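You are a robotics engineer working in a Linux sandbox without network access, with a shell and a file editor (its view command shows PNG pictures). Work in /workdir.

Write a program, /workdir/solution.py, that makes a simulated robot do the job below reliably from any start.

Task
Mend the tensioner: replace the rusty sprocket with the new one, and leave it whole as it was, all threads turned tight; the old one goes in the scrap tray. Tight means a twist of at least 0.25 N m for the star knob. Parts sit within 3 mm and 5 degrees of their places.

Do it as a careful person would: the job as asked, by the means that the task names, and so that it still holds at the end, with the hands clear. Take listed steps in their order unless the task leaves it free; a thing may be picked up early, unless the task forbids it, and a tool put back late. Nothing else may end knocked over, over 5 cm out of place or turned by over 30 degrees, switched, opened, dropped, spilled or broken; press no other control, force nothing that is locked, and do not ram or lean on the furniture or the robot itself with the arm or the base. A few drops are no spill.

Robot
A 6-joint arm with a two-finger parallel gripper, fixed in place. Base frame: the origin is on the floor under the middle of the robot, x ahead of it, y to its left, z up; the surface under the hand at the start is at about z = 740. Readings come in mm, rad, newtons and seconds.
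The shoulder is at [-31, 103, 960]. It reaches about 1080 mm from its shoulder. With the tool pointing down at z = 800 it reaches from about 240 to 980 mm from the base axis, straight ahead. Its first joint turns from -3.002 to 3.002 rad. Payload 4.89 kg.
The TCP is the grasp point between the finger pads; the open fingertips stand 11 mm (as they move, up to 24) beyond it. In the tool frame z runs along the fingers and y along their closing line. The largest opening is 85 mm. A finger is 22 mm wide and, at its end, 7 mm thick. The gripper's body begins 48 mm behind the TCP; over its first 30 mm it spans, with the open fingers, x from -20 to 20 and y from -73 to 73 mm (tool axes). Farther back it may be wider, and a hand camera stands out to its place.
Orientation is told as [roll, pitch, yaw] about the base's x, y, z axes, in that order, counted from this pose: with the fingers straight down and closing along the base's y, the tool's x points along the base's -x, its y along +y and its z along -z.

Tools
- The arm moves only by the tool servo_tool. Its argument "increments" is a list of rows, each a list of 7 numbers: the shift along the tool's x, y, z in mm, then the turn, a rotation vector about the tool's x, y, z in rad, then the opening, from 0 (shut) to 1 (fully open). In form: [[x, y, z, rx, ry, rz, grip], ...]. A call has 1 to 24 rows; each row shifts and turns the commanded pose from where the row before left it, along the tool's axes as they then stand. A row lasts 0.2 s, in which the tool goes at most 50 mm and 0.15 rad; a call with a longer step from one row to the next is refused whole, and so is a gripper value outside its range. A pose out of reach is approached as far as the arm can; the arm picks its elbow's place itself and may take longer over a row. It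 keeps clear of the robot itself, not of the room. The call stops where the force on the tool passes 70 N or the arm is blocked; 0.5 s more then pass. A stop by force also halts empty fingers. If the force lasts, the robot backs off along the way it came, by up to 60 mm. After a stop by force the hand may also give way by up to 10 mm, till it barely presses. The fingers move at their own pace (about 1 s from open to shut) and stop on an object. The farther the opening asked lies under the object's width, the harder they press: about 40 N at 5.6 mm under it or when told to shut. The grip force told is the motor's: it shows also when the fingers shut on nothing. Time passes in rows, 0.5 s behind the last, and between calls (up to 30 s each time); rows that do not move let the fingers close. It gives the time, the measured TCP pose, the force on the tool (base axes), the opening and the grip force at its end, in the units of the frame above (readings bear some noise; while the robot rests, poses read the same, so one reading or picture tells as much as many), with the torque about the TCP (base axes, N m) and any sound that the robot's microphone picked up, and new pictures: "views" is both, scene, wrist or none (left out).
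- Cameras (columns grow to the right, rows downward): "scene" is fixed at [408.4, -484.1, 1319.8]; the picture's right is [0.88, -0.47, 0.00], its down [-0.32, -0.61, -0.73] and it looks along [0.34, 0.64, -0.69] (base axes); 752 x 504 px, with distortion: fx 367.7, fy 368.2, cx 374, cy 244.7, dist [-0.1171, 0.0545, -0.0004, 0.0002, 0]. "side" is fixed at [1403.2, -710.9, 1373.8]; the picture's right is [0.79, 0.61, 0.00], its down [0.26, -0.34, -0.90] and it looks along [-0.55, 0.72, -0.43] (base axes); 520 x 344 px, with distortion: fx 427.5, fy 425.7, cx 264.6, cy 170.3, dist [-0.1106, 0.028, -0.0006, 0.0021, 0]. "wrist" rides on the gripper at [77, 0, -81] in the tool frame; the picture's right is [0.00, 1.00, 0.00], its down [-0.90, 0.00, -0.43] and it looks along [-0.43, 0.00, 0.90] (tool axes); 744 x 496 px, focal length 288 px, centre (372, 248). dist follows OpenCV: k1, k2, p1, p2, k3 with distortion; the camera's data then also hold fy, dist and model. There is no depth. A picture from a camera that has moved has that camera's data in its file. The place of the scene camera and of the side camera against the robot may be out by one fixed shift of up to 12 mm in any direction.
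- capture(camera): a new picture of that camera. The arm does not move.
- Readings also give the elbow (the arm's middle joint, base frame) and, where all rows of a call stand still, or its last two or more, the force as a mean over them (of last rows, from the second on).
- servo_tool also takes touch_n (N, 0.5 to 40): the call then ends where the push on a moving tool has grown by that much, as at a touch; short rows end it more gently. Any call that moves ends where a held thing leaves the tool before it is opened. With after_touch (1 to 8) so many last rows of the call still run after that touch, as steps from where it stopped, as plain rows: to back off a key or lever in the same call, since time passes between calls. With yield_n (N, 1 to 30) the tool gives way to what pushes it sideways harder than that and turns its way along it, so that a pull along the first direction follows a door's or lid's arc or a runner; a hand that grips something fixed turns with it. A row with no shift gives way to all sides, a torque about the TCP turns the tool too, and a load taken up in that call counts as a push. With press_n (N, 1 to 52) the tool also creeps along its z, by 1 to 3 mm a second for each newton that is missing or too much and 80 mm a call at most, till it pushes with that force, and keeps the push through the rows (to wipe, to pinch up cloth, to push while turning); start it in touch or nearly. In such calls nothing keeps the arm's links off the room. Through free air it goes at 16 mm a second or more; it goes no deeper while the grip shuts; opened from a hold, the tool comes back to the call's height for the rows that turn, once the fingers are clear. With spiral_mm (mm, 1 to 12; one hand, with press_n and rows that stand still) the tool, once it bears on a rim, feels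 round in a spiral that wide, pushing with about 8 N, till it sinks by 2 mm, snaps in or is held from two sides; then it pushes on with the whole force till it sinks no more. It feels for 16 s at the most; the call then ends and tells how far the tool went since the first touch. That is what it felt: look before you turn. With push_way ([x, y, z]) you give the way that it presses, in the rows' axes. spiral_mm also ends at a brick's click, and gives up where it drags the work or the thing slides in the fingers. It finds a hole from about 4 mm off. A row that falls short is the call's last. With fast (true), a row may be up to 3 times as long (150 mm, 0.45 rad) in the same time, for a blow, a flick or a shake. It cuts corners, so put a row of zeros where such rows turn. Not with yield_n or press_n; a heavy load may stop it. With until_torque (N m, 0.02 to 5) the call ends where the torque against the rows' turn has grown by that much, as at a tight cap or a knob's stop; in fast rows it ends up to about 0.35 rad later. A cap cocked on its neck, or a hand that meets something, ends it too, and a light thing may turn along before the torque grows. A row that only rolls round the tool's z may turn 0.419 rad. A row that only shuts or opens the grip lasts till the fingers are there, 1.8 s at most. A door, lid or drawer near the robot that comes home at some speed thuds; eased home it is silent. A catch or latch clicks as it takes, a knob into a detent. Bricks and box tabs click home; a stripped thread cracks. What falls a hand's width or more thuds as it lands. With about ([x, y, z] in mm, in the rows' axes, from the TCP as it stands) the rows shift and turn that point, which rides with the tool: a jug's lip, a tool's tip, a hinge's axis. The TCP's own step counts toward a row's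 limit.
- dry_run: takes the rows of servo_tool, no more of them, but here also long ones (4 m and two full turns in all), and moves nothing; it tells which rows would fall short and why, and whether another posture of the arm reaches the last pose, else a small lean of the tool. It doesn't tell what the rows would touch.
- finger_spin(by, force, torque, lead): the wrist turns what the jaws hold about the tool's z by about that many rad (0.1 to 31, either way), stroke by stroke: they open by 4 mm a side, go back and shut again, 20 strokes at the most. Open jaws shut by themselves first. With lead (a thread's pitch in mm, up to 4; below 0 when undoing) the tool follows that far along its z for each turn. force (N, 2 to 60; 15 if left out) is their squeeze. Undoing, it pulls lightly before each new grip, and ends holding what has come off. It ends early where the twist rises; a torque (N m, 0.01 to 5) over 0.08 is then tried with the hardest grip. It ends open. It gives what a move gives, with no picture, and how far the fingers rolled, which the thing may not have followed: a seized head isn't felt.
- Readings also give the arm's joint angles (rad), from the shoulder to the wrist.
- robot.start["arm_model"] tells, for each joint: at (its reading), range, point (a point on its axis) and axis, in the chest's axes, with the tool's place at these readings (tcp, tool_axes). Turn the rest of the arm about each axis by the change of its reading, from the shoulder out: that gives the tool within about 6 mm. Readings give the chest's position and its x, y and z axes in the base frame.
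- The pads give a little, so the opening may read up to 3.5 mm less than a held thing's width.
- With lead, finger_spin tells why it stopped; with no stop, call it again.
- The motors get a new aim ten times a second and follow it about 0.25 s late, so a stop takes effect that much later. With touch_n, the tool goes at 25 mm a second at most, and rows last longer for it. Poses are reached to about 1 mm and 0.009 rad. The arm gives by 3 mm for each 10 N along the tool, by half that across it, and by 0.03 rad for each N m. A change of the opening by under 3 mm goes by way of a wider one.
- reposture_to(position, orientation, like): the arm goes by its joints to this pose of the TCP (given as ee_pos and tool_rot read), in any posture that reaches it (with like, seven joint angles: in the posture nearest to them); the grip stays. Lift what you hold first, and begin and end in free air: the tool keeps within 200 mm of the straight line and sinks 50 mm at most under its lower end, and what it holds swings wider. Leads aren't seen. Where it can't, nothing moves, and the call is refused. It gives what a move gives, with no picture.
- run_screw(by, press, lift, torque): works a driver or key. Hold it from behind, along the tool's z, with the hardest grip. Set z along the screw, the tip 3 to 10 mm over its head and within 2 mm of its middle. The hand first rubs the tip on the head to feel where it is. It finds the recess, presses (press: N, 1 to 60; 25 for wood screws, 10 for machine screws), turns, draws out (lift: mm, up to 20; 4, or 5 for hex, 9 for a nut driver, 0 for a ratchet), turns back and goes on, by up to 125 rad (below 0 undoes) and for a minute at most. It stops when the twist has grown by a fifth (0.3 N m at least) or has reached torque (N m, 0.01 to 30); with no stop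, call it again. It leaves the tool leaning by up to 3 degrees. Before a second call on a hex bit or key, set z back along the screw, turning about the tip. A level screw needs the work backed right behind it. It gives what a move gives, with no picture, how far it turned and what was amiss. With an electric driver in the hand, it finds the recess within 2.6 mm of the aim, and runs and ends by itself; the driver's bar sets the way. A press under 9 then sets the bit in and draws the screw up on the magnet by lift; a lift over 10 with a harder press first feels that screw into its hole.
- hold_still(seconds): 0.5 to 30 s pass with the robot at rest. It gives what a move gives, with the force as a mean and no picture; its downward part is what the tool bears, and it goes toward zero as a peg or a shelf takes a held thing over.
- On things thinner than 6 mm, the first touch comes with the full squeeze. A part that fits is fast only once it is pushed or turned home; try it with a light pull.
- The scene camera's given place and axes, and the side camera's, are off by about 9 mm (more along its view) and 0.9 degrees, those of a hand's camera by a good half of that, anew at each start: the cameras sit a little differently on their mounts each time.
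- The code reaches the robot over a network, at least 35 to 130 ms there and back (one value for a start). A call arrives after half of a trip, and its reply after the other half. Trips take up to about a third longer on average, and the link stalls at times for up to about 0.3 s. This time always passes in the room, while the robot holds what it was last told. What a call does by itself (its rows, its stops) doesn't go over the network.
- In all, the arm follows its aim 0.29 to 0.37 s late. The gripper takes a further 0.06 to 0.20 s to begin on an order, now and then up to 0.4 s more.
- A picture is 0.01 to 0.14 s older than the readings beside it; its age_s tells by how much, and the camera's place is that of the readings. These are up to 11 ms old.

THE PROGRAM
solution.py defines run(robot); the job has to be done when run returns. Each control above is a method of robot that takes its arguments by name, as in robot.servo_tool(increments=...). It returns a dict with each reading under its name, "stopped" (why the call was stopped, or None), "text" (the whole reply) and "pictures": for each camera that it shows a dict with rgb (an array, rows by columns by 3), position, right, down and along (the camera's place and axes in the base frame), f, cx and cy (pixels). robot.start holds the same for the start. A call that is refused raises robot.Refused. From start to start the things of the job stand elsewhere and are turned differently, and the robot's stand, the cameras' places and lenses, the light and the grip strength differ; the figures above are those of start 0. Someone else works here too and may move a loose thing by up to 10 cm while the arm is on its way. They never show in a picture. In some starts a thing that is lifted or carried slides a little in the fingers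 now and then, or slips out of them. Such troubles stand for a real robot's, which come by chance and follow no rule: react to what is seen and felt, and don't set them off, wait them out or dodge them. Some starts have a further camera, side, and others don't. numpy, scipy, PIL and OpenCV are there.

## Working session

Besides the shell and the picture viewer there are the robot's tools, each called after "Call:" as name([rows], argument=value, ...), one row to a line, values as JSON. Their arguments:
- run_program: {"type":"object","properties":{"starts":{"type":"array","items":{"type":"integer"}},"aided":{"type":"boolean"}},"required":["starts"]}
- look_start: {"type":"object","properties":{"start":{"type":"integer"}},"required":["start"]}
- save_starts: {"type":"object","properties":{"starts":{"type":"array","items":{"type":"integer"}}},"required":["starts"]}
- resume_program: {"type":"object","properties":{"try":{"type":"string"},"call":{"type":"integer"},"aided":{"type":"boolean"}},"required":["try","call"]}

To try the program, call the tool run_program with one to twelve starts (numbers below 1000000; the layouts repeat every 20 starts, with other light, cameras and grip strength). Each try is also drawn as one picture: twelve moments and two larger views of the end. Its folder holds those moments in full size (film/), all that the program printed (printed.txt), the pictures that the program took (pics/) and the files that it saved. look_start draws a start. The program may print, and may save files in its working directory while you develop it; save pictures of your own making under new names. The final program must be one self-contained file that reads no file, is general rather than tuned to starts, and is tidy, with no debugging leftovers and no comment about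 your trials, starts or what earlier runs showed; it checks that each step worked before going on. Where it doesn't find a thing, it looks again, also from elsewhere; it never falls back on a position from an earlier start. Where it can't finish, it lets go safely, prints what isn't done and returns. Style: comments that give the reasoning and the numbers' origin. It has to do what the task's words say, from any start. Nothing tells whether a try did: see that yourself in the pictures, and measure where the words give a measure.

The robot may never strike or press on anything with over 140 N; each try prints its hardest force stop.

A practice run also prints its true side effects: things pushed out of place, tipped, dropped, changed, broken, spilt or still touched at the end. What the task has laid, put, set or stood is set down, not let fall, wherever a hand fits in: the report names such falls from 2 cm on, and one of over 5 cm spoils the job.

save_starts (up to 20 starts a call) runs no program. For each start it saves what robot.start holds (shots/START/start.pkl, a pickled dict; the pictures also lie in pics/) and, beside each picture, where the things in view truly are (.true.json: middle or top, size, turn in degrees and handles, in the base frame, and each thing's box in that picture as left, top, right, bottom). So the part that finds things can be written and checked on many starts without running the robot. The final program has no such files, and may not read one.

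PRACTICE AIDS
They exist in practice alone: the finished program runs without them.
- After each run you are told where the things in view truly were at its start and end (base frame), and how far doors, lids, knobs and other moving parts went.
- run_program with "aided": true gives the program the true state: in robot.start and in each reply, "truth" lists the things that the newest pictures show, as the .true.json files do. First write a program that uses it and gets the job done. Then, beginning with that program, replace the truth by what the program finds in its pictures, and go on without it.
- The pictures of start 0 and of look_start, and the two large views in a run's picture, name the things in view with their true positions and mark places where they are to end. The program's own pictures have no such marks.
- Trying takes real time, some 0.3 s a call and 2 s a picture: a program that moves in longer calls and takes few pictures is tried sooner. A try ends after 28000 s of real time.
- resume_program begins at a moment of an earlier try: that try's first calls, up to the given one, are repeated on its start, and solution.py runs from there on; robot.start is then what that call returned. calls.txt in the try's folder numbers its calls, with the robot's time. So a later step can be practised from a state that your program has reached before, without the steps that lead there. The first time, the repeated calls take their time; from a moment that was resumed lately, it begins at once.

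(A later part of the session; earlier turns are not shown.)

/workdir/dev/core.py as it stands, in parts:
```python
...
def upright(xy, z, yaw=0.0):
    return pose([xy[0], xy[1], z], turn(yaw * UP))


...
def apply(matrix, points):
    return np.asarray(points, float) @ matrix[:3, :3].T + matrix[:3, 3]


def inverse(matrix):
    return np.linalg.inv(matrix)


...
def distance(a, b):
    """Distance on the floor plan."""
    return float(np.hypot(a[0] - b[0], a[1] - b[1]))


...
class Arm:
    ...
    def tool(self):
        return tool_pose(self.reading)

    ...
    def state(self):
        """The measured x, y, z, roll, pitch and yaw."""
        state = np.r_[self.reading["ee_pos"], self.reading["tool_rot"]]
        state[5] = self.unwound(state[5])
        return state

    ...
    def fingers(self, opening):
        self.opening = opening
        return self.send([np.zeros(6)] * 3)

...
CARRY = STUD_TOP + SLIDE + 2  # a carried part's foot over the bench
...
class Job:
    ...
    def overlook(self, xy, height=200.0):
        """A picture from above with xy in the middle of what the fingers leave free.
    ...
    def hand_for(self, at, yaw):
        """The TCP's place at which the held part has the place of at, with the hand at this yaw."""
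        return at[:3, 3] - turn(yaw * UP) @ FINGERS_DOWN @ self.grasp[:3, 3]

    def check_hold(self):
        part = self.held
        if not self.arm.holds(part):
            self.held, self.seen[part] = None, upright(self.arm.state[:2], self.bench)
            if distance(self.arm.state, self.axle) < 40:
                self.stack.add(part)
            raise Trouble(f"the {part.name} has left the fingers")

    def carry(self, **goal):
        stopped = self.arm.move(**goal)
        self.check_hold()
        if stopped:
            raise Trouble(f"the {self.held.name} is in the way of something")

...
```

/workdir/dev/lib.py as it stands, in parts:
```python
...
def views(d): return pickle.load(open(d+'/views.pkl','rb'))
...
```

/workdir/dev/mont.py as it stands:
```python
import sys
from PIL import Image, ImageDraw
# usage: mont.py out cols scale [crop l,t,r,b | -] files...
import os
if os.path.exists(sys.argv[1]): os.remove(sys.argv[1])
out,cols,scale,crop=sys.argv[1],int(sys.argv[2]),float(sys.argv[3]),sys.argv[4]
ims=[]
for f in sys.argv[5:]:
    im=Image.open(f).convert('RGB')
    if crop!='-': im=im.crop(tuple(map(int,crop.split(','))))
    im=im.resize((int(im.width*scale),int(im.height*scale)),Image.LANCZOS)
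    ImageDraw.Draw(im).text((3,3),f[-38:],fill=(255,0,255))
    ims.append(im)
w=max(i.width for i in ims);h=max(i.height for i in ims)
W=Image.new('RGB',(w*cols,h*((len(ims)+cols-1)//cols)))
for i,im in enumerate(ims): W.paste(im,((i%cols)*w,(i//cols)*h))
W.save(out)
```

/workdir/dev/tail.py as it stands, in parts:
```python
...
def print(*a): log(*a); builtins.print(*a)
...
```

Call:
run_program(starts=[0,1,2,3,4,5,6,7,8,9,10,11], aided=true)

```text
start 0: the program ran to its end; ended at 802 s after 322 calls; force stops 0; side effects: none; picture: runs/017_start0/film.png
truly, at the start (base frame, mm): new sprocket middle [813.0, 111.0, 750.0], turned 40.0 degrees; chain guard middle [704.0, 173.0, 793.0], turned -45.0 degrees; star knob middle [721.0, 156.0, 814.0], turned -45.0 degrees; rusty sprocket middle [722.0, 155.0, 776.0], turned -45.0 degrees; scrap top [926.0, -7.0, 744.0], turned -45.0 degrees
truly, at the end (base frame, mm): thrust ring middle [721.0, 156.0, 763.0], turned -45.0 degrees; new sprocket middle [807.0, 108.0, 750.0], turned 37.0 degrees; spacer collar middle [615.0, 133.0, 750.0], turned 44.0 degrees; chain guard middle [647.0, -23.0, 747.0], turned -45.0 degrees; star knob middle [645.0, 84.0, 754.0], turned 46.0 degrees; rusty sprocket middle [927.0, -6.0, 754.0], turned -45.0 degrees; scrap top [926.0, -7.0, 744.0], turned -45.0 degrees; scrap tray middle [926.0, -7.0, 755.0], turned -45.0 degrees; leaflet middle [863.0, 461.0, 873.0], turned -25.0 degrees
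DROP axle star knob top 15 # 79 uvz [-0.  0. 83.] moved 1 tilt 0
DROP bench spacer collar lift 26 # 200 uvz [-93. -94.   6.] moved 2 tilt 0
DROP bench spacer collar lift 27 # 212 uvz [-94. -94.   6.] moved 1 tilt 0
DROP bench spacer collar lift 37 # 224 uvz [-59. -91.  10.] moved 35 tilt 90
the spacer collar is not in sight
DROP bench star knob lift 53 # 253 uvz [  -4. -103.   14.] moved 2 tilt 0
DROP bench star knob lift 45 # 265 uvz [  -3. -103.   14.] moved 1 tilt 0
DROP bench star knob lift 54 # 277 uvz [  -3. -103.   14.] moved 1 tilt 0
DROP bench star knob lift 52 # 289 uvz [  -3. -105.   14.] moved 1 tilt 0
DROP bench chain guard lift 23 # 310 uvz [  74. -179.    7.] moved 3 tilt 0
DROP bench new sprocket lift 23 # 322 uvz [94. 27. 10.] moved 5 tilt 0

start 1: the program ran to its end; ended at 437 s after 170 calls; force stops 0; side effects: none; picture: runs/017_start1/film.png
truly, at the start (base frame, mm): new sprocket middle [703.0, -89.0, 750.0], turned -21.0 degrees; chain guard middle [597.0, 138.0, 793.0], turned -45.0 degrees; star knob middle [615.0, 120.0, 814.0], turned -45.0 degrees; rusty sprocket middle [615.0, 120.0, 776.0], turned -45.0 degrees; scrap top [783.0, 33.0, 744.0], turned 150.0 degrees
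truly, at the end (base frame, mm): new sprocket middle [703.0, -89.0, 750.0], turned -21.0 degrees; spacer collar middle [615.0, 120.0, 792.0], turned -45.0 degrees; chain guard middle [532.0, 110.0, 753.0], turned -33.0 degrees; star knob middle [539.0, 45.0, 754.0], turned -17.0 degrees; rusty sprocket middle [616.0, 120.0, 776.0], turned -45.0 degrees; scrap top [783.0, 33.0, 744.0], turned 150.0 degrees; scrap tray middle [783.0, 33.0, 755.0], turned 150.0 degrees; leaflet middle [854.0, 318.0, 873.0], turned -34.0 degrees
DROP axle chain guard carry 1 # 92 uvz [-52. -66.  13.] moved 21 tilt 171
Trouble: the chain guard is not where it was seen.
Trouble: the chain guard is not where it was seen.

start 2: the program ran to its end; ended at 678 s after 295 calls; force stops 0; side effects: none; picture: runs/017_start2/film.png
truly, at the start (base frame, mm): new sprocket middle [806.0, 184.0, 750.0], turned -29.0 degrees; chain guard middle [668.0, 209.0, 793.0], turned -45.0 degrees; star knob middle [686.0, 191.0, 814.0], turned -45.0 degrees; rusty sprocket middle [686.0, 191.0, 776.0], turned -45.0 degrees; scrap top [728.0, 38.0, 744.0], turned 30.0 degrees; scrap tray middle [728.0, 38.0, 755.0], turned 30.0 degrees
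truly, at the end (base frame, mm): thrust ring middle [686.0, 191.0, 763.0], turned -45.0 degrees; new sprocket middle [809.0, 186.0, 750.0], turned -32.0 degrees; spacer collar middle [586.0, 56.0, 746.0], turned -46.0 degrees; chain guard middle [502.0, 194.0, 747.0], turned -44.0 degrees; star knob middle [630.0, 135.0, 754.0], turned 146.0 degrees; rusty sprocket middle [728.0, 38.0, 754.0], turned -45.0 degrees; scrap top [728.0, 38.0, 744.0], turned 30.0 degrees; leaflet middle [986.0, 370.0, 873.0], turned -53.0 degrees; scrap tray middle [728.0, 38.0, 755.0], turned 30.0 degrees
DROP axle chain guard lift 35 # 87 uvz [-25.  -1.  53.] moved 1 tilt 0
DROP bench spacer collar lift 22 # 165 uvz [  24. -166.    6.] moved 1 tilt 0
DROP bench spacer collar lift 29 # 180 uvz [  25. -167.    6.] moved 2 tilt 0
DROP bench spacer collar lift 31 # 193 uvz [  25. -167.    6.] moved 1 tilt 0
DROP bench spacer collar lift 33 # 207 uvz [  24. -166.    6.] moved 1 tilt 0
DROP bench star knob lift 55 # 225 uvz [ -14. -106.   14.] moved 1 tilt 0
DROP bench star knob lift 41 # 238 uvz [ -16. -105.   14.] moved 2 tilt 0
DROP bench star knob lift 52 # 250 uvz [ -15. -105.   14.] moved 0 tilt 0
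DROP bench star knob lift 33 # 271 uvz [ -0. -79.  14.] moved 1 tilt 0
DROP bench chain guard lift 46 # 283 uvz [-132. -128.    7.] moved 7 tilt 0
DROP bench new sprocket lift 29 # 295 uvz [91. 83. 10.] moved 3 tilt 0

start 3: the program ran to its end; ended at 660 s after 301 calls; force stops 0; side effects: none; picture: runs/017_start3/film.png
truly, at the start (base frame, mm): new sprocket middle [387.0, 562.0, 750.0], turned 120.0 degrees; chain guard middle [275.0, 570.0, 793.0], turned 0.0 degrees; star knob middle [300.0, 570.0, 814.0], turned 0.0 degrees; rusty sprocket middle [301.0, 570.0, 776.0], turned 0.0 degrees; scrap top [509.0, 575.0, 744.0], turned -174.0 degrees
truly, at the end (base frame, mm): thrust ring middle [300.0, 570.0, 763.0], turned 0.0 degrees; new sprocket middle [393.0, 566.0, 750.0], turned 121.0 degrees; spacer collar middle [363.0, 488.0, 750.0], turned 89.0 degrees; chain guard middle [178.0, 461.0, 747.0], turned -2.0 degrees; star knob middle [298.0, 467.0, 754.0], turned 29.0 degrees; rusty sprocket middle [510.0, 574.0, 754.0], turned 0.0 degrees; scrap top [509.0, 575.0, 744.0], turned -174.0 degrees; scrap tray middle [509.0, 575.0, 755.0], turned -174.0 degrees; leaflet middle [290.0, 776.0, 873.0], turned 0.0 degrees
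DROP axle chain guard lift 37 # 86 uvz [-25.   0.  53.] moved 0 tilt 0
DROP bench spacer collar lift 49 # 175 uvz [ 76. -88.   6.] moved 1 tilt 0
DROP bench spacer collar lift 46 # 188 uvz [ 78. -87.   6.] moved 2 tilt 0
DROP bench spacer collar lift 42 # 204 uvz [ 62. -82.  10.] moved 18 tilt 90
the spacer collar is not in sight
DROP bench star knob lift 33 # 234 uvz [  -3. -103.   14.] moved 1 tilt 0
DROP bench star knob lift 43 # 246 uvz [  -3. -102.   14.] moved 2 tilt 0
DROP bench star knob lift 43 # 260 uvz [  -3. -103.   14.] moved 1 tilt 0
DROP bench star knob lift 53 # 273 uvz [  -3. -103.   14.] moved 0 tilt 0
DROP bench chain guard lift 47 # 287 uvz [-123. -108.    7.] moved 2 tilt 0
DROP bench new sprocket lift 36 # 301 uvz [93. -5. 10.] moved 6 tilt 0

start 4: the program ran to its end; ended at 768 s after 353 calls; force stops 0; side effects: none; picture: runs/017_start4/film.png
truly, at the start (base frame, mm): new sprocket middle [780.0, 135.0, 750.0], turned 89.0 degrees; chain guard middle [633.0, 173.0, 793.0], turned -45.0 degrees; star knob middle [651.0, 156.0, 814.0], turned -45.0 degrees; rusty sprocket middle [651.0, 155.0, 776.0], turned -45.0 degrees; scrap top [856.0, -7.0, 744.0], turned -45.0 degrees
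truly, at the end (base frame, mm): thrust ring middle [651.0, 156.0, 763.0], turned -45.0 degrees; new sprocket middle [777.0, 132.0, 750.0], turned 91.0 degrees; spacer collar middle [747.0, 54.0, 746.0], turned 126.0 degrees; chain guard middle [669.0, 1.0, 747.0], turned -47.0 degrees; star knob middle [533.0, 149.0, 754.0], turned -13.0 degrees; rusty sprocket middle [856.0, -7.0, 754.0], turned -45.0 degrees; scrap top [856.0, -7.0, 744.0], turned -45.0 degrees; leaflet middle [811.0, 354.0, 873.0], turned -49.0 degrees; scrap tray middle [856.0, -7.0, 755.0], turned -45.0 degrees
DROP axle star knob top 16 # 93 uvz [ 0.  1. 83.] moved 0 tilt 0
DROP bench spacer collar lift 28 # 211 uvz [110.  -2.   6.] moved 0 tilt 0
DROP bench spacer collar lift 44 # 223 uvz [141.  -4.   6.] moved 31 tilt 180
DROP bench spacer collar lift 46 # 239 uvz [141.  -4.   6.] moved 1 tilt 180
DROP bench spacer collar lift 49 # 254 uvz [140.  -4.   6.] moved 0 tilt 180
DROP bench star knob lift 30 # 267 uvz [  -5. -105.   14.] moved 0 tilt 0
DROP bench star knob lift 53 # 293 uvz [-78. -88.  14.] moved 0 tilt 0
DROP bench star knob lift 40 # 305 uvz [-78. -89.  14.] moved 0 tilt 0
DROP bench star knob lift 54 # 323 uvz [-78. -88.  14.] moved 1 tilt 0
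DROP bench chain guard lift 30 # 338 uvz [123. -96.   7.] moved 5 tilt 0
DROP bench new sprocket lift 33 # 353 uvz [106.  73.  10.] moved 4 tilt 0

start 5: the program ran to its end; ended at 668 s after 287 calls; force stops 0; side effects: none; picture: runs/017_start5/film.png
truly, at the start (base frame, mm): new sprocket middle [472.0, -499.0, 750.0], turned 94.0 degrees; chain guard middle [570.0, -425.0, 793.0], turned -90.0 degrees; star knob middle [570.0, -450.0, 814.0], turned -90.0 degrees; rusty sprocket middle [570.0, -450.0, 776.0], turned -90.0 degrees; scrap top [651.0, -623.0, 744.0], turned -7.0 degrees
truly, at the end (base frame, mm): thrust ring middle [570.0, -450.0, 763.0], turned -90.0 degrees; new sprocket middle [476.0, -498.0, 750.0], turned 92.0 degrees; spacer collar middle [550.0, -514.0, 746.0], turned -83.0 degrees; chain guard middle [376.0, -334.0, 747.0], turned -91.0 degrees; star knob middle [472.0, -421.0, 756.0], turned 106.0 degrees; rusty sprocket middle [652.0, -624.0, 754.0], turned -90.0 degrees; scrap top [651.0, -623.0, 744.0], turned -7.0 degrees; scrap tray middle [651.0, -623.0, 755.0], turned -7.0 degrees; leaflet middle [899.0, -386.0, 873.0], turned -83.0 degrees
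DROP axle spacer collar lift 43 # 120 uvz [ 0.  0. 52.] moved 1 tilt 0
DROP bench spacer collar lift 25 # 178 uvz [115. -37.   6.] moved 1 tilt 0
DROP bench spacer collar lift 28 # 198 uvz [ 65. -19.   6.] moved 3 tilt 0
DROP bench spacer collar lift 48 # 210 uvz [ 65. -19.   6.] moved 0 tilt 0
DROP bench spacer collar lift 47 # 224 uvz [ 64. -20.   6.] moved 2 tilt 0
DROP bench star knob lift 23 # 237 uvz [ -45. -102.   14.] moved 1 tilt 0
DROP bench star knob lift 40 # 250 uvz [ -43. -102.   14.] moved 1 tilt 0
DROP bench star knob lift 53 # 262 uvz [-28. -98.  16.] moved 16 tilt 59
DROP bench chain guard lift 46 # 274 uvz [-115. -194.    7.] moved 12 tilt 0
DROP bench new sprocket lift 24 # 287 uvz [ 49. -94.  10.] moved 5 tilt 0

start 6: the program ran to its end; ended at 645 s after 295 calls; force stops 0; side effects: none; picture: runs/017_start6/film.png
truly, at the start (base frame, mm): new sprocket middle [612.0, -282.0, 750.0], turned -31.0 degrees; chain guard middle [520.0, -275.0, 793.0], turned -90.0 degrees; star knob middle [520.0, -300.0, 814.0], turned -90.0 degrees; rusty sprocket middle [520.0, -300.0, 776.0], turned -90.0 degrees; scrap top [550.0, -560.0, 744.0], turned -90.0 degrees
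truly, at the end (base frame, mm): thrust ring middle [520.0, -300.0, 763.0], turned -90.0 degrees; new sprocket middle [612.0, -282.0, 750.0], turned -34.0 degrees; spacer collar middle [486.0, -453.0, 746.0], turned -81.0 degrees; chain guard middle [379.0, -416.0, 747.0], turned -89.0 degrees; star knob middle [418.0, -303.0, 754.0], turned -60.0 degrees; rusty sprocket middle [549.0, -546.0, 754.0], turned -90.0 degrees; scrap top [550.0, -561.0, 744.0], turned -90.0 degrees; leaflet middle [784.0, -365.0, 873.0], turned -89.0 degrees; scrap tray middle [550.0, -561.0, 755.0], turned -90.0 degrees
DROP axle spacer collar lift 30 # 112 uvz [ 0. -0. 52.] moved 0 tilt 0
Trouble: the rusty sprocket has left the fingers.
DROP bench spacer collar lift 32 # 182 uvz [154. -41.   6.] moved 0 tilt 0
DROP bench spacer collar lift 35 # 194 uvz [149. -41.   6.] moved 4 tilt 0
DROP bench spacer collar lift 50 # 206 uvz [158. -45.   6.] moved 9 tilt 0
DROP bench spacer collar lift 44 # 221 uvz [153. -34.   6.] moved 13 tilt 0
DROP bench star knob lift 34 # 234 uvz [   4. -101.   14.] moved 2 tilt 0
DROP bench star knob lift 39 # 246 uvz [   4. -102.   14.] moved 0 tilt 0
DROP bench star knob lift 27 # 258 uvz [   3. -102.   14.] moved 0 tilt 0
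DROP bench star knob lift 48 # 270 uvz [   3. -102.   14.] moved 0 tilt 0
DROP bench chain guard lift 38 # 282 uvz [ 116. -141.    7.] moved 0 tilt 0
DROP bench new sprocket lift 35 # 295 uvz [-18.  92.  10.] moved 2 tilt 0

start 7: the program ran to its end; ended at 694 s after 312 calls; force stops 0; side effects: none; picture: runs/017_start7/film.png
truly, at the start (base frame, mm): new sprocket middle [577.0, 29.0, 750.0], turned -110.0 degrees; chain guard middle [527.0, 209.0, 793.0], turned -45.0 degrees; star knob middle [544.0, 191.0, 814.0], turned -45.0 degrees; rusty sprocket middle [545.0, 191.0, 776.0], turned -45.0 degrees; scrap top [750.0, 28.0, 744.0], turned -45.0 degrees
truly, at the end (base frame, mm): thrust ring middle [544.0, 191.0, 763.0], turned -45.0 degrees; new sprocket middle [581.0, 34.0, 750.0], turned -109.0 degrees; spacer collar middle [401.0, 197.0, 746.0], turned -45.0 degrees; chain guard middle [349.0, 294.0, 747.0], turned -43.0 degrees; star knob middle [468.0, 119.0, 754.0], turned 165.0 degrees; rusty sprocket middle [749.0, 29.0, 754.0], turned -45.0 degrees; scrap top [750.0, 28.0, 744.0], turned -45.0 degrees; scrap tray middle [750.0, 28.0, 755.0], turned -45.0 degrees; leaflet middle [652.0, 385.0, 873.0], turned -47.0 degrees
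DROP axle star knob top 16 # 70 uvz [-0. -0. 83.] moved 1 tilt 0
DROP bench spacer collar lift 52 # 198 uvz [-99. -98.   6.] moved 11 tilt 0
DROP bench spacer collar lift 25 # 212 uvz [-99. -98.   6.] moved 0 tilt 0
DROP bench spacer collar lift 46 # 224 uvz [-102.  -98.    6.] moved 2 tilt 0
DROP bench spacer collar lift 25 # 237 uvz [-106.  -97.    6.] moved 5 tilt 0
DROP bench star knob lift 47 # 250 uvz [  -4. -106.   14.] moved 1 tilt 0
DROP bench star knob lift 26 # 263 uvz [  -4. -106.   14.] moved 0 tilt 0
DROP bench star knob lift 34 # 275 uvz [  -4. -106.   14.] moved 0 tilt 0
DROP bench star knob lift 43 # 287 uvz [  -3. -105.   14.] moved 1 tilt 0
DROP bench chain guard lift 54 # 300 uvz [-211.  -65.    7.] moved 1 tilt 0
DROP bench new sprocket lift 29 # 312 uvz [137. -86.  10.] moved 7 tilt 0

start 8: the program ran to its end; ended at 727 s after 323 calls; force stops 0; side effects: none; picture: runs/017_start8/film.png
truly, at the start (base frame, mm): new sprocket middle [842.0, 36.0, 750.0], turned -94.0 degrees; chain guard middle [704.0, 103.0, 793.0], turned -45.0 degrees; star knob middle [721.0, 85.0, 814.0], turned -45.0 degrees; rusty sprocket middle [722.0, 85.0, 776.0], turned -45.0 degrees; scrap top [926.0, -78.0, 744.0], turned -45.0 degrees
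truly, at the end (base frame, mm): thrust ring middle [721.0, 85.0, 763.0], turned -45.0 degrees; new sprocket middle [842.0, 38.0, 750.0], turned -94.0 degrees; spacer collar middle [611.0, 62.0, 746.0], turned 104.0 degrees; chain guard middle [741.0, -73.0, 747.0], turned -47.0 degrees; star knob middle [645.0, 13.0, 754.0], turned -73.0 degrees; rusty sprocket middle [926.0, -77.0, 754.0], turned -45.0 degrees; scrap top [926.0, -78.0, 744.0], turned -45.0 degrees; scrap tray middle [926.0, -78.0, 755.0], turned -45.0 degrees; leaflet middle [837.0, 416.0, 873.0], turned -54.0 degrees
DROP axle spacer collar carry 1 # 135 uvz [ -53. -135.    6.] moved 81 tilt 0
DROP bench spacer collar lift 35 # 201 uvz [-107.  -94.    6.] moved 1 tilt 0
DROP bench spacer collar lift 40 # 214 uvz [-107.  -96.    6.] moved 2 tilt 0
DROP bench spacer collar lift 48 # 228 uvz [-108.  -96.    6.] moved 1 tilt 0
DROP bench spacer collar lift 41 # 241 uvz [-61. -95.   6.] moved 47 tilt 180
DROP bench star knob lift 37 # 254 uvz [  -4. -105.   14.] moved 1 tilt 0
DROP bench star knob lift 53 # 271 uvz [  -3. -105.   14.] moved 1 tilt 0
DROP bench star knob lift 48 # 284 uvz [  -2. -105.   14.] moved 1 tilt 0
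DROP bench star knob lift 37 # 296 uvz [  -2. -105.   14.] moved 2 tilt 0
DROP bench chain guard lift 48 # 309 uvz [127. -96.   7.] moved 1 tilt 0
DROP bench new sprocket lift 23 # 323 uvz [118.  53.  10.] moved 1 tilt 0

start 9: the program ran to its end; ended at 684 s after 296 calls; force stops 0; side effects: none; picture: runs/017_start9/film.png
truly, at the start (base frame, mm): new sprocket middle [537.0, -398.0, 750.0], turned -41.0 degrees; chain guard middle [620.0, -275.0, 793.0], turned -90.0 degrees; star knob middle [620.0, -300.0, 814.0], turned -90.0 degrees; rusty sprocket middle [620.0, -300.0, 776.0], turned -90.0 degrees; scrap top [650.0, -560.0, 744.0], turned -90.0 degrees
truly, at the end (base frame, mm): thrust ring middle [620.0, -300.0, 763.0], turned -90.0 degrees; new sprocket middle [535.0, -397.0, 750.0], turned -41.0 degrees; spacer collar middle [467.0, -351.0, 750.0], turned -50.0 degrees; chain guard middle [509.0, -174.0, 747.0], turned -90.0 degrees; star knob middle [518.0, -298.0, 754.0], turned -119.0 degrees; rusty sprocket middle [651.0, -560.0, 754.0], turned -90.0 degrees; scrap top [650.0, -560.0, 744.0], turned -90.0 degrees; scrap tray middle [650.0, -560.0, 755.0], turned -90.0 degrees; leaflet middle [872.0, -369.0, 873.0], turned -99.0 degrees
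DROP axle spacer collar lift 27 # 129 uvz [ 0. -0. 52.] moved 1 tilt 0
DROP bench spacer collar lift 26 # 188 uvz [  52. -158.    6.] moved 1 tilt 0
DROP bench spacer collar lift 53 # 202 uvz [  51. -153.   10.] moved 6 tilt 90
the spacer collar is not in sight
DROP bench star knob lift 39 # 230 uvz [  -4. -101.   14.] moved 0 tilt 0
DROP bench star knob lift 29 # 243 uvz [  -3. -102.   14.] moved 0 tilt 0
DROP bench star knob lift 26 # 256 uvz [  -2. -102.   14.] moved 1 tilt 0
DROP bench star knob lift 32 # 270 uvz [  -2. -102.   14.] moved 1 tilt 0
DROP bench chain guard lift 28 # 283 uvz [-126. -111.    7.] moved 0 tilt 0
DROP bench new sprocket lift 47 # 296 uvz [ 97. -85.  10.] moved 1 tilt 0

start 10: the program ran to its end; ended at 658 s after 307 calls; force stops 0; side effects: none; picture: runs/017_start10/film.png
truly, at the start (base frame, mm): new sprocket middle [799.0, 199.0, 750.0], turned -115.0 degrees; chain guard middle [633.0, 173.0, 793.0], turned -45.0 degrees; star knob middle [651.0, 156.0, 814.0], turned -45.0 degrees; rusty sprocket middle [651.0, 155.0, 776.0], turned -45.0 degrees; scrap top [755.0, 33.0, 744.0], turned 90.0 degrees
truly, at the end (base frame, mm): thrust ring middle [651.0, 156.0, 763.0], turned -45.0 degrees; new sprocket middle [799.0, 196.0, 750.0], turned -113.0 degrees; spacer collar middle [626.0, 18.0, 746.0], turned -72.0 degrees; chain guard middle [476.0, 164.0, 747.0], turned -46.0 degrees; star knob middle [571.0, 83.0, 754.0], turned -15.0 degrees; rusty sprocket middle [756.0, 33.0, 754.0], turned -45.0 degrees; scrap top [755.0, 33.0, 744.0], turned 90.0 degrees; scrap tray middle [755.0, 33.0, 755.0], turned 90.0 degrees; leaflet middle [834.0, 426.0, 873.0], turned -44.0 degrees
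DROP axle spacer collar lift 35 # 109 uvz [-1. -0. 52.] moved 1 tilt 0
DROP bench spacer collar lift 26 # 171 uvz [  85. -123.    6.] moved 3 tilt 0
DROP bench spacer collar lift 35 # 186 uvz [  85. -123.    6.] moved 1 tilt 0
DROP bench spacer collar lift 51 # 204 uvz [  83. -124.    6.] moved 2 tilt 0
DROP bench spacer collar lift 51 # 219 uvz [  80. -114.    6.] moved 11 tilt 0
DROP bench star knob lift 25 # 234 uvz [  -4. -105.   14.] moved 2 tilt 0
DROP bench star knob lift 45 # 247 uvz [  -3. -106.   14.] moved 2 tilt 0
DROP bench star knob lift 44 # 261 uvz [  -3. -106.   14.] moved 1 tilt 0
DROP bench star knob lift 22 # 277 uvz [  -4. -108.   14.] moved 2 tilt 0
DROP bench chain guard lift 29 # 291 uvz [-129. -118.    7.] moved 3 tilt 0
DROP bench new sprocket lift 23 # 307 uvz [ 76. 134.  10.] moved 4 tilt 0

start 11: the program ran to its end; ended at 385 s after 113 calls; force stops 0; side effects: ct guard is still touched; picture: runs/017_start11/film.png
truly, at the start (base frame, mm): new sprocket middle [889.0, 183.0, 750.0], turned -48.0 degrees; chain guard middle [704.0, 103.0, 793.0], turned -45.0 degrees; star knob middle [721.0, 85.0, 814.0], turned -45.0 degrees; rusty sprocket middle [722.0, 85.0, 776.0], turned -45.0 degrees; scrap top [892.0, -29.0, 744.0], turned 90.0 degrees
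truly, at the end (base frame, mm): new sprocket middle [889.0, 183.0, 750.0], turned -48.0 degrees; spacer collar middle [721.0, 85.0, 792.0], turned -45.0 degrees; chain guard middle [548.0, 96.0, 757.0], turned -46.0 degrees; star knob middle [645.0, 14.0, 754.0], turned 165.0 degrees; rusty sprocket middle [722.0, 85.0, 776.0], turned -45.0 degrees; scrap top [892.0, -29.0, 744.0], turned 90.0 degrees; scrap tray middle [892.0, -29.0, 755.0], turned 90.0 degrees
DROP axle chain guard lift 43 # 89 uvz [-24.  -0.  64.] moved 0 tilt 14
Trouble: the chain guard does not come to rest where it should.
Trouble: the chain guard does not come to rest where it should.
```

```bash
cd /workdir && grep -B7 -A3 "^Trouble" runs/017_start6/log.txt | cut -c1-200; echo; awk '/DROP/{f=1} f' runs/017_start11/log.txt | cut -c1-200; grep -n -m3 "" runs/017_start6/calls.txt; grep -c . runs/017_start6/calls.txt; python3 dev/mont.py v/a.png 3 1.2 172,100,572,420 runs/017_start11/v091.png runs/017_start1/v092.png runs/017_start0/v224.png runs/017_start3/v204.png runs/017_start9/v202.png runs/017_start5/v262.png
```

```text
NOTE probe rusty sprocket True -0.7172676555589987
#145 418.3 scrap>get>reach_axle [520.2, -300.1, 822.8] [0.002, 0.0, 0.002] F [0.0, 0.6, 0.0] Mz -0.02 w 49.2 0.1  
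#146 419.5 scrap>get>reach_axle>surround>settle [520.2, -300.1, 822.7] [0.002, 0.0, 0.002] F [-0.9, -0.1, 0.5] Mz -0.03 w 49.2 0.0  
#147 422.0 scrap>get>reach_axle>surround>lower [520.2, -300.1, 798.8] [0.002, 0.0, 0.002] F [0.8, 0.1, -0.8] Mz 0.02 w 49.2 0.1  
#148 423.8 scrap>get>grip>fingers [520.1, -300.1, 798.9] [0.004, 0.0, 0.002] F [1.0, 0.9, 0.5] Mz -0.02 w 33.5 28.8  
#149 426.9 scrap>bring_over>carry [520.3, -300.1, 864.6] [0.002, 0.0, 0.002] F [-0.1, 0.4, -1.2] Mz 0.01 w 33.5 29.0  
#150 430.1 scrap>bring_over>carry [550.7, -555.3, 864.8] [0.002, 0.0, 0.002] F [0.0, 1.1, 0.1] Mz 0.03 w 0.1 23.1 stopped in row 12: the held thing left the tool 
Trouble: the rusty sprocket has left the fingers.
#151 431.2 scrap>find>overlook [550.7, -554.9, 870.5] [0.002, 0.0, 0.002] F [-0.2, -0.5, -0.1] Mz 0.0 w 0.1 22.8  
#152 432.6 scrap>find>overlook [570.7, -559.8, 941.0] [0.005, 0.002, 0.002] F [-0.2, 0.0, 0.4] Mz 0.01 w 73.2 0.2  
#153 PIC scrap>find>overlook

DROP axle chain guard lift 43 # 89 uvz [-24.  -0.  64.] moved 0 tilt 14
#90 338.9  [726.7, 90.3, 870.3] [0.002, -0.002, 0.782] F [0.3, -0.2, -0.7] Mz 0.02 w 85.2 0.0  
#91 340.1  [726.5, 90.6, 860.7] [0.0, -0.002, 0.782] F [-0.4, 0.5, -0.7] Mz 0.02 w 85.2 0.1  
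#92 PIC 
#93 341.5 put_aside>free_spots>overlook [726.4, 90.5, 869.6] [0.002, -0.002, 0.782] F [0.2, 0.0, -0.2] Mz -0.02 w 85.2 0.1  
#94 343.2 put_aside>free_spots>overlook [643.2, 36.9, 970.5] [0.0, -0.002, 0.782] F [-0.4, -0.4, -0.2] Mz -0.03 w 85.2 0.0  
#95 PIC put_aside>free_spots>overlook
#96 345.3 put_aside>get>on_axle [726.0, 90.0, 869.9] [0.002, 0.0, 0.782] F [0.0, 0.2, 0.6] Mz -0.01 w 85.2 0.0  
#97 346.5 put_aside>get>on_axle [726.1, 89.9, 860.4] [0.0, -0.002, 0.782] F [-0.4, 0.8, -0.7] Mz -0.02 w 85.2 0.1  
#98 PIC put_aside>get>on_axle
NOTE on axle chain guard [ 0.28 -1.86 15.59] 0.8173913043478261
#99 348.2 put_aside>get>reach_axle [726.5, 90.6, 869.5] [0.002, -0.002, 0.782] F [-0.4, 0.0, 1.2] Mz 0.0 w 85.2 0.1  
#100 351.6 put_aside>get>reach_axle [703.5, 101.1, 869.6] [0.0, -0.004, -0.803] F [0.0, 0.4, 0.2] Mz 0.02 w 70.5 0.0  
#101 352.9 put_aside>get>reach_axle [703.5, 101.3, 849.1] [0.0, -0.004, -0.803] F [0.7, 0.3, -0.1] Mz -0.02 w 70.5 0.0  
#102 354.1 put_aside>get>reach_axle>surround>settle [703.5, 101.3, 849.1] [0.0, -0.004, -0.803] F [0.6, -0.6, -0.2] Mz -0.01 w 70.5 0.0  
#103 355.3 put_aside>get>reach_axle>surround>settle [704.1, 100.6, 849.3] [0.0, -0.004, -0.803] F [0.1, -0.4, 0.2] Mz 0.0 w 70.5 0.1  
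#104 357.9 put_aside>get>reach_axle>surround>lower [704.2, 101.1, 826.0] [0.0, -0.004, -0.803] F [0.0, 0.4, -0.2] Mz 0.01 w 70.5 0.1  
#105 359.6 put_aside>get>grip>fingers [704.2, 101.2, 826.3] [-0.002, -0.004, -0.806] F [-0.4, 1.3, 3.0] Mz 0.13 w 54.8 34.1  
#106 361.8 put_aside>set_down>bring_over>carry [704.5, 100.4, 854.8] [0.0, -0.003, -0.81] F [0.7, -1.6, 0.1] Mz 0.02 w 54.8 34.2  
#107 364.4 put_aside>set_down>bring_over>carry [721.9, -82.8, 853.1] [0.001, -0.002, -0.792] F [0.9, -0.6, -0.5] Mz -0.02 w 54.8 34.5  
#108 369.9 put_aside>set_down>lower [725.1, -81.9, 785.0] [0.001, -0.002, -0.792] F [0.1, -0.7, -2.0] Mz 0.02 w 54.8 34.2  
#109 371.3 put_aside>set_down>lower [725.1, -82.2, 782.4] [0.001, -0.002, -0.792] F [-1.3, 0.8, -0.9] Mz 0.01 w 54.2 34.1 stopped in row 4: touch 
Trouble: the chain guard does not come to rest where it should.
#110 374.9 put_aside>set_down>bring_over>carry [724.8, -82.1, 854.7] [0.001, -0.002, -0.792] F [-0.5, -0.9, -2.2] Mz -0.02 w 54.2 34.3  
#111 377.9 put_aside>set_down>bring_over>carry [548.5, 95.6, 855.3] [0.002, -0.002, -0.791] F [-0.1, 0.0, -0.4] Mz -0.02 w 54.2 34.2  
#112 383.4 put_aside>set_down>lower [549.1, 94.6, 785.5] [0.002, -0.002, -0.793] F [0.2, -0.4, -0.8] Mz 0.02 w 54.2 33.7  
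#113 384.9 put_aside>set_down>lower [548.8, 94.6, 778.4] [0.002, -0.002, -0.793] F [-0.1, 0.7, 0.0] Mz -0.02 w 54.2 34.3 stopped in row 4: touch 
Trouble: the chain guard does not come to rest where it should.
1:1 0.1 s capture
2:2 0.4 s capture
3:3 2.2 s servo_tool
295Traceback (most recent call last):
  File "/workdir/dev/mont.py", line 9, in <module>
    im=Image.open(f).convert('RGB')
       ~~~~~~~~~~^^^
    fp = builtins.open(filename, "rb")
FileNotFoundError: [Errno 2] No such file or directory: 'runs/017_start11/v091.png'
```

View /workdir/v/a.png

```text
The path /workdir/v/a.png does not exist. Please provide a valid path.
```

```bash
cd /workdir && cat > dev/x2.py <<'E'

# ======== experiment: drops while carrying
P_DROP=0.5; P_LIFT=0.0
_bring=Job.bring_over
def _bring2(job,at,yaw):
    arm=job.arm; part=job.held
    if not hasattr(job,'rng'): job.rng=np.random.default_rng(int(job.robot.start['pictures']['scene']['rgb'].sum())+SEED); job.done=set()
    rng=job.rng; key=(part.name,distance(at[:2,3],job.axle)<40)
    fresh=key not in job.done; job.done.add(key)
    if not fresh or rng.random()>P_DROP: return _bring(job,at,yaw)
    place=job.hand_for(upright(at[:2,3],job.bench+CARRY),yaw); g=(part.width+2)/85; top=place[2]-arm.aim[2]; h=rng.uniform(22,55)
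    if rng.random()<P_LIFT and h<top:
        rows=[[0,0,-6,0,0,0,0]]*int(h/6)+[[0,0,-6,0,0,0,g]]*3; how=f'lift {h:.0f}'
    else:
        job.carry(z=place[2],step=6)
        d=arm.tool[:3,:3].T@np.r_[place[:2]-arm.aim[:2],0]; n=max(int(np.ceil(np.linalg.norm(d)/25)),1); d/=n; k=int(rng.integers(1,n+1))
        rows=[[*d,0,0,0,0]]*k+[[*(d*(j<n-k)),0,0,0,g] for j in range(2)]; how=f'carry {k}/{n}'
    arm.reading=job.robot.servo_tool(increments=[[float(x) for x in r] for r in rows]); arm.aim=arm.state
    arm.fingers(0.0); xy=arm.state[:2].copy()
    try: job.check_hold()
    finally:
        job.overlook(xy)
        t=[t for t in job.robot.views[-1]['truth'] if t['name']==part.name]
        print('DROP',part.name,'on' if key[1] else 'off',how,'#',job.robot.n,*((apply(inverse(job.frame),t[0]['centre']).round(0),'moved',round(distance(t[0]['centre'],xy)),'tilt',t[0]['tilt']) if t else ['unseen']))
Job.bring_over=_bring2
attempt=partial(attempt,tries=3)
E
(cat dev/core.py dev/tail.py; echo SEED=0; cat dev/x2.py) > solution.py; python3 -c "import ast;ast.parse(open('solution.py').read())"; python3 dev/mont.py v/a.png 3 1.2 172,100,572,420 runs/017_start11/v092.png runs/017_start1/v092.png runs/017_start0/v224.png runs/017_start3/v204.png runs/017_start9/v202.png runs/017_start5/v262.png
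```

```text
(no output)
```

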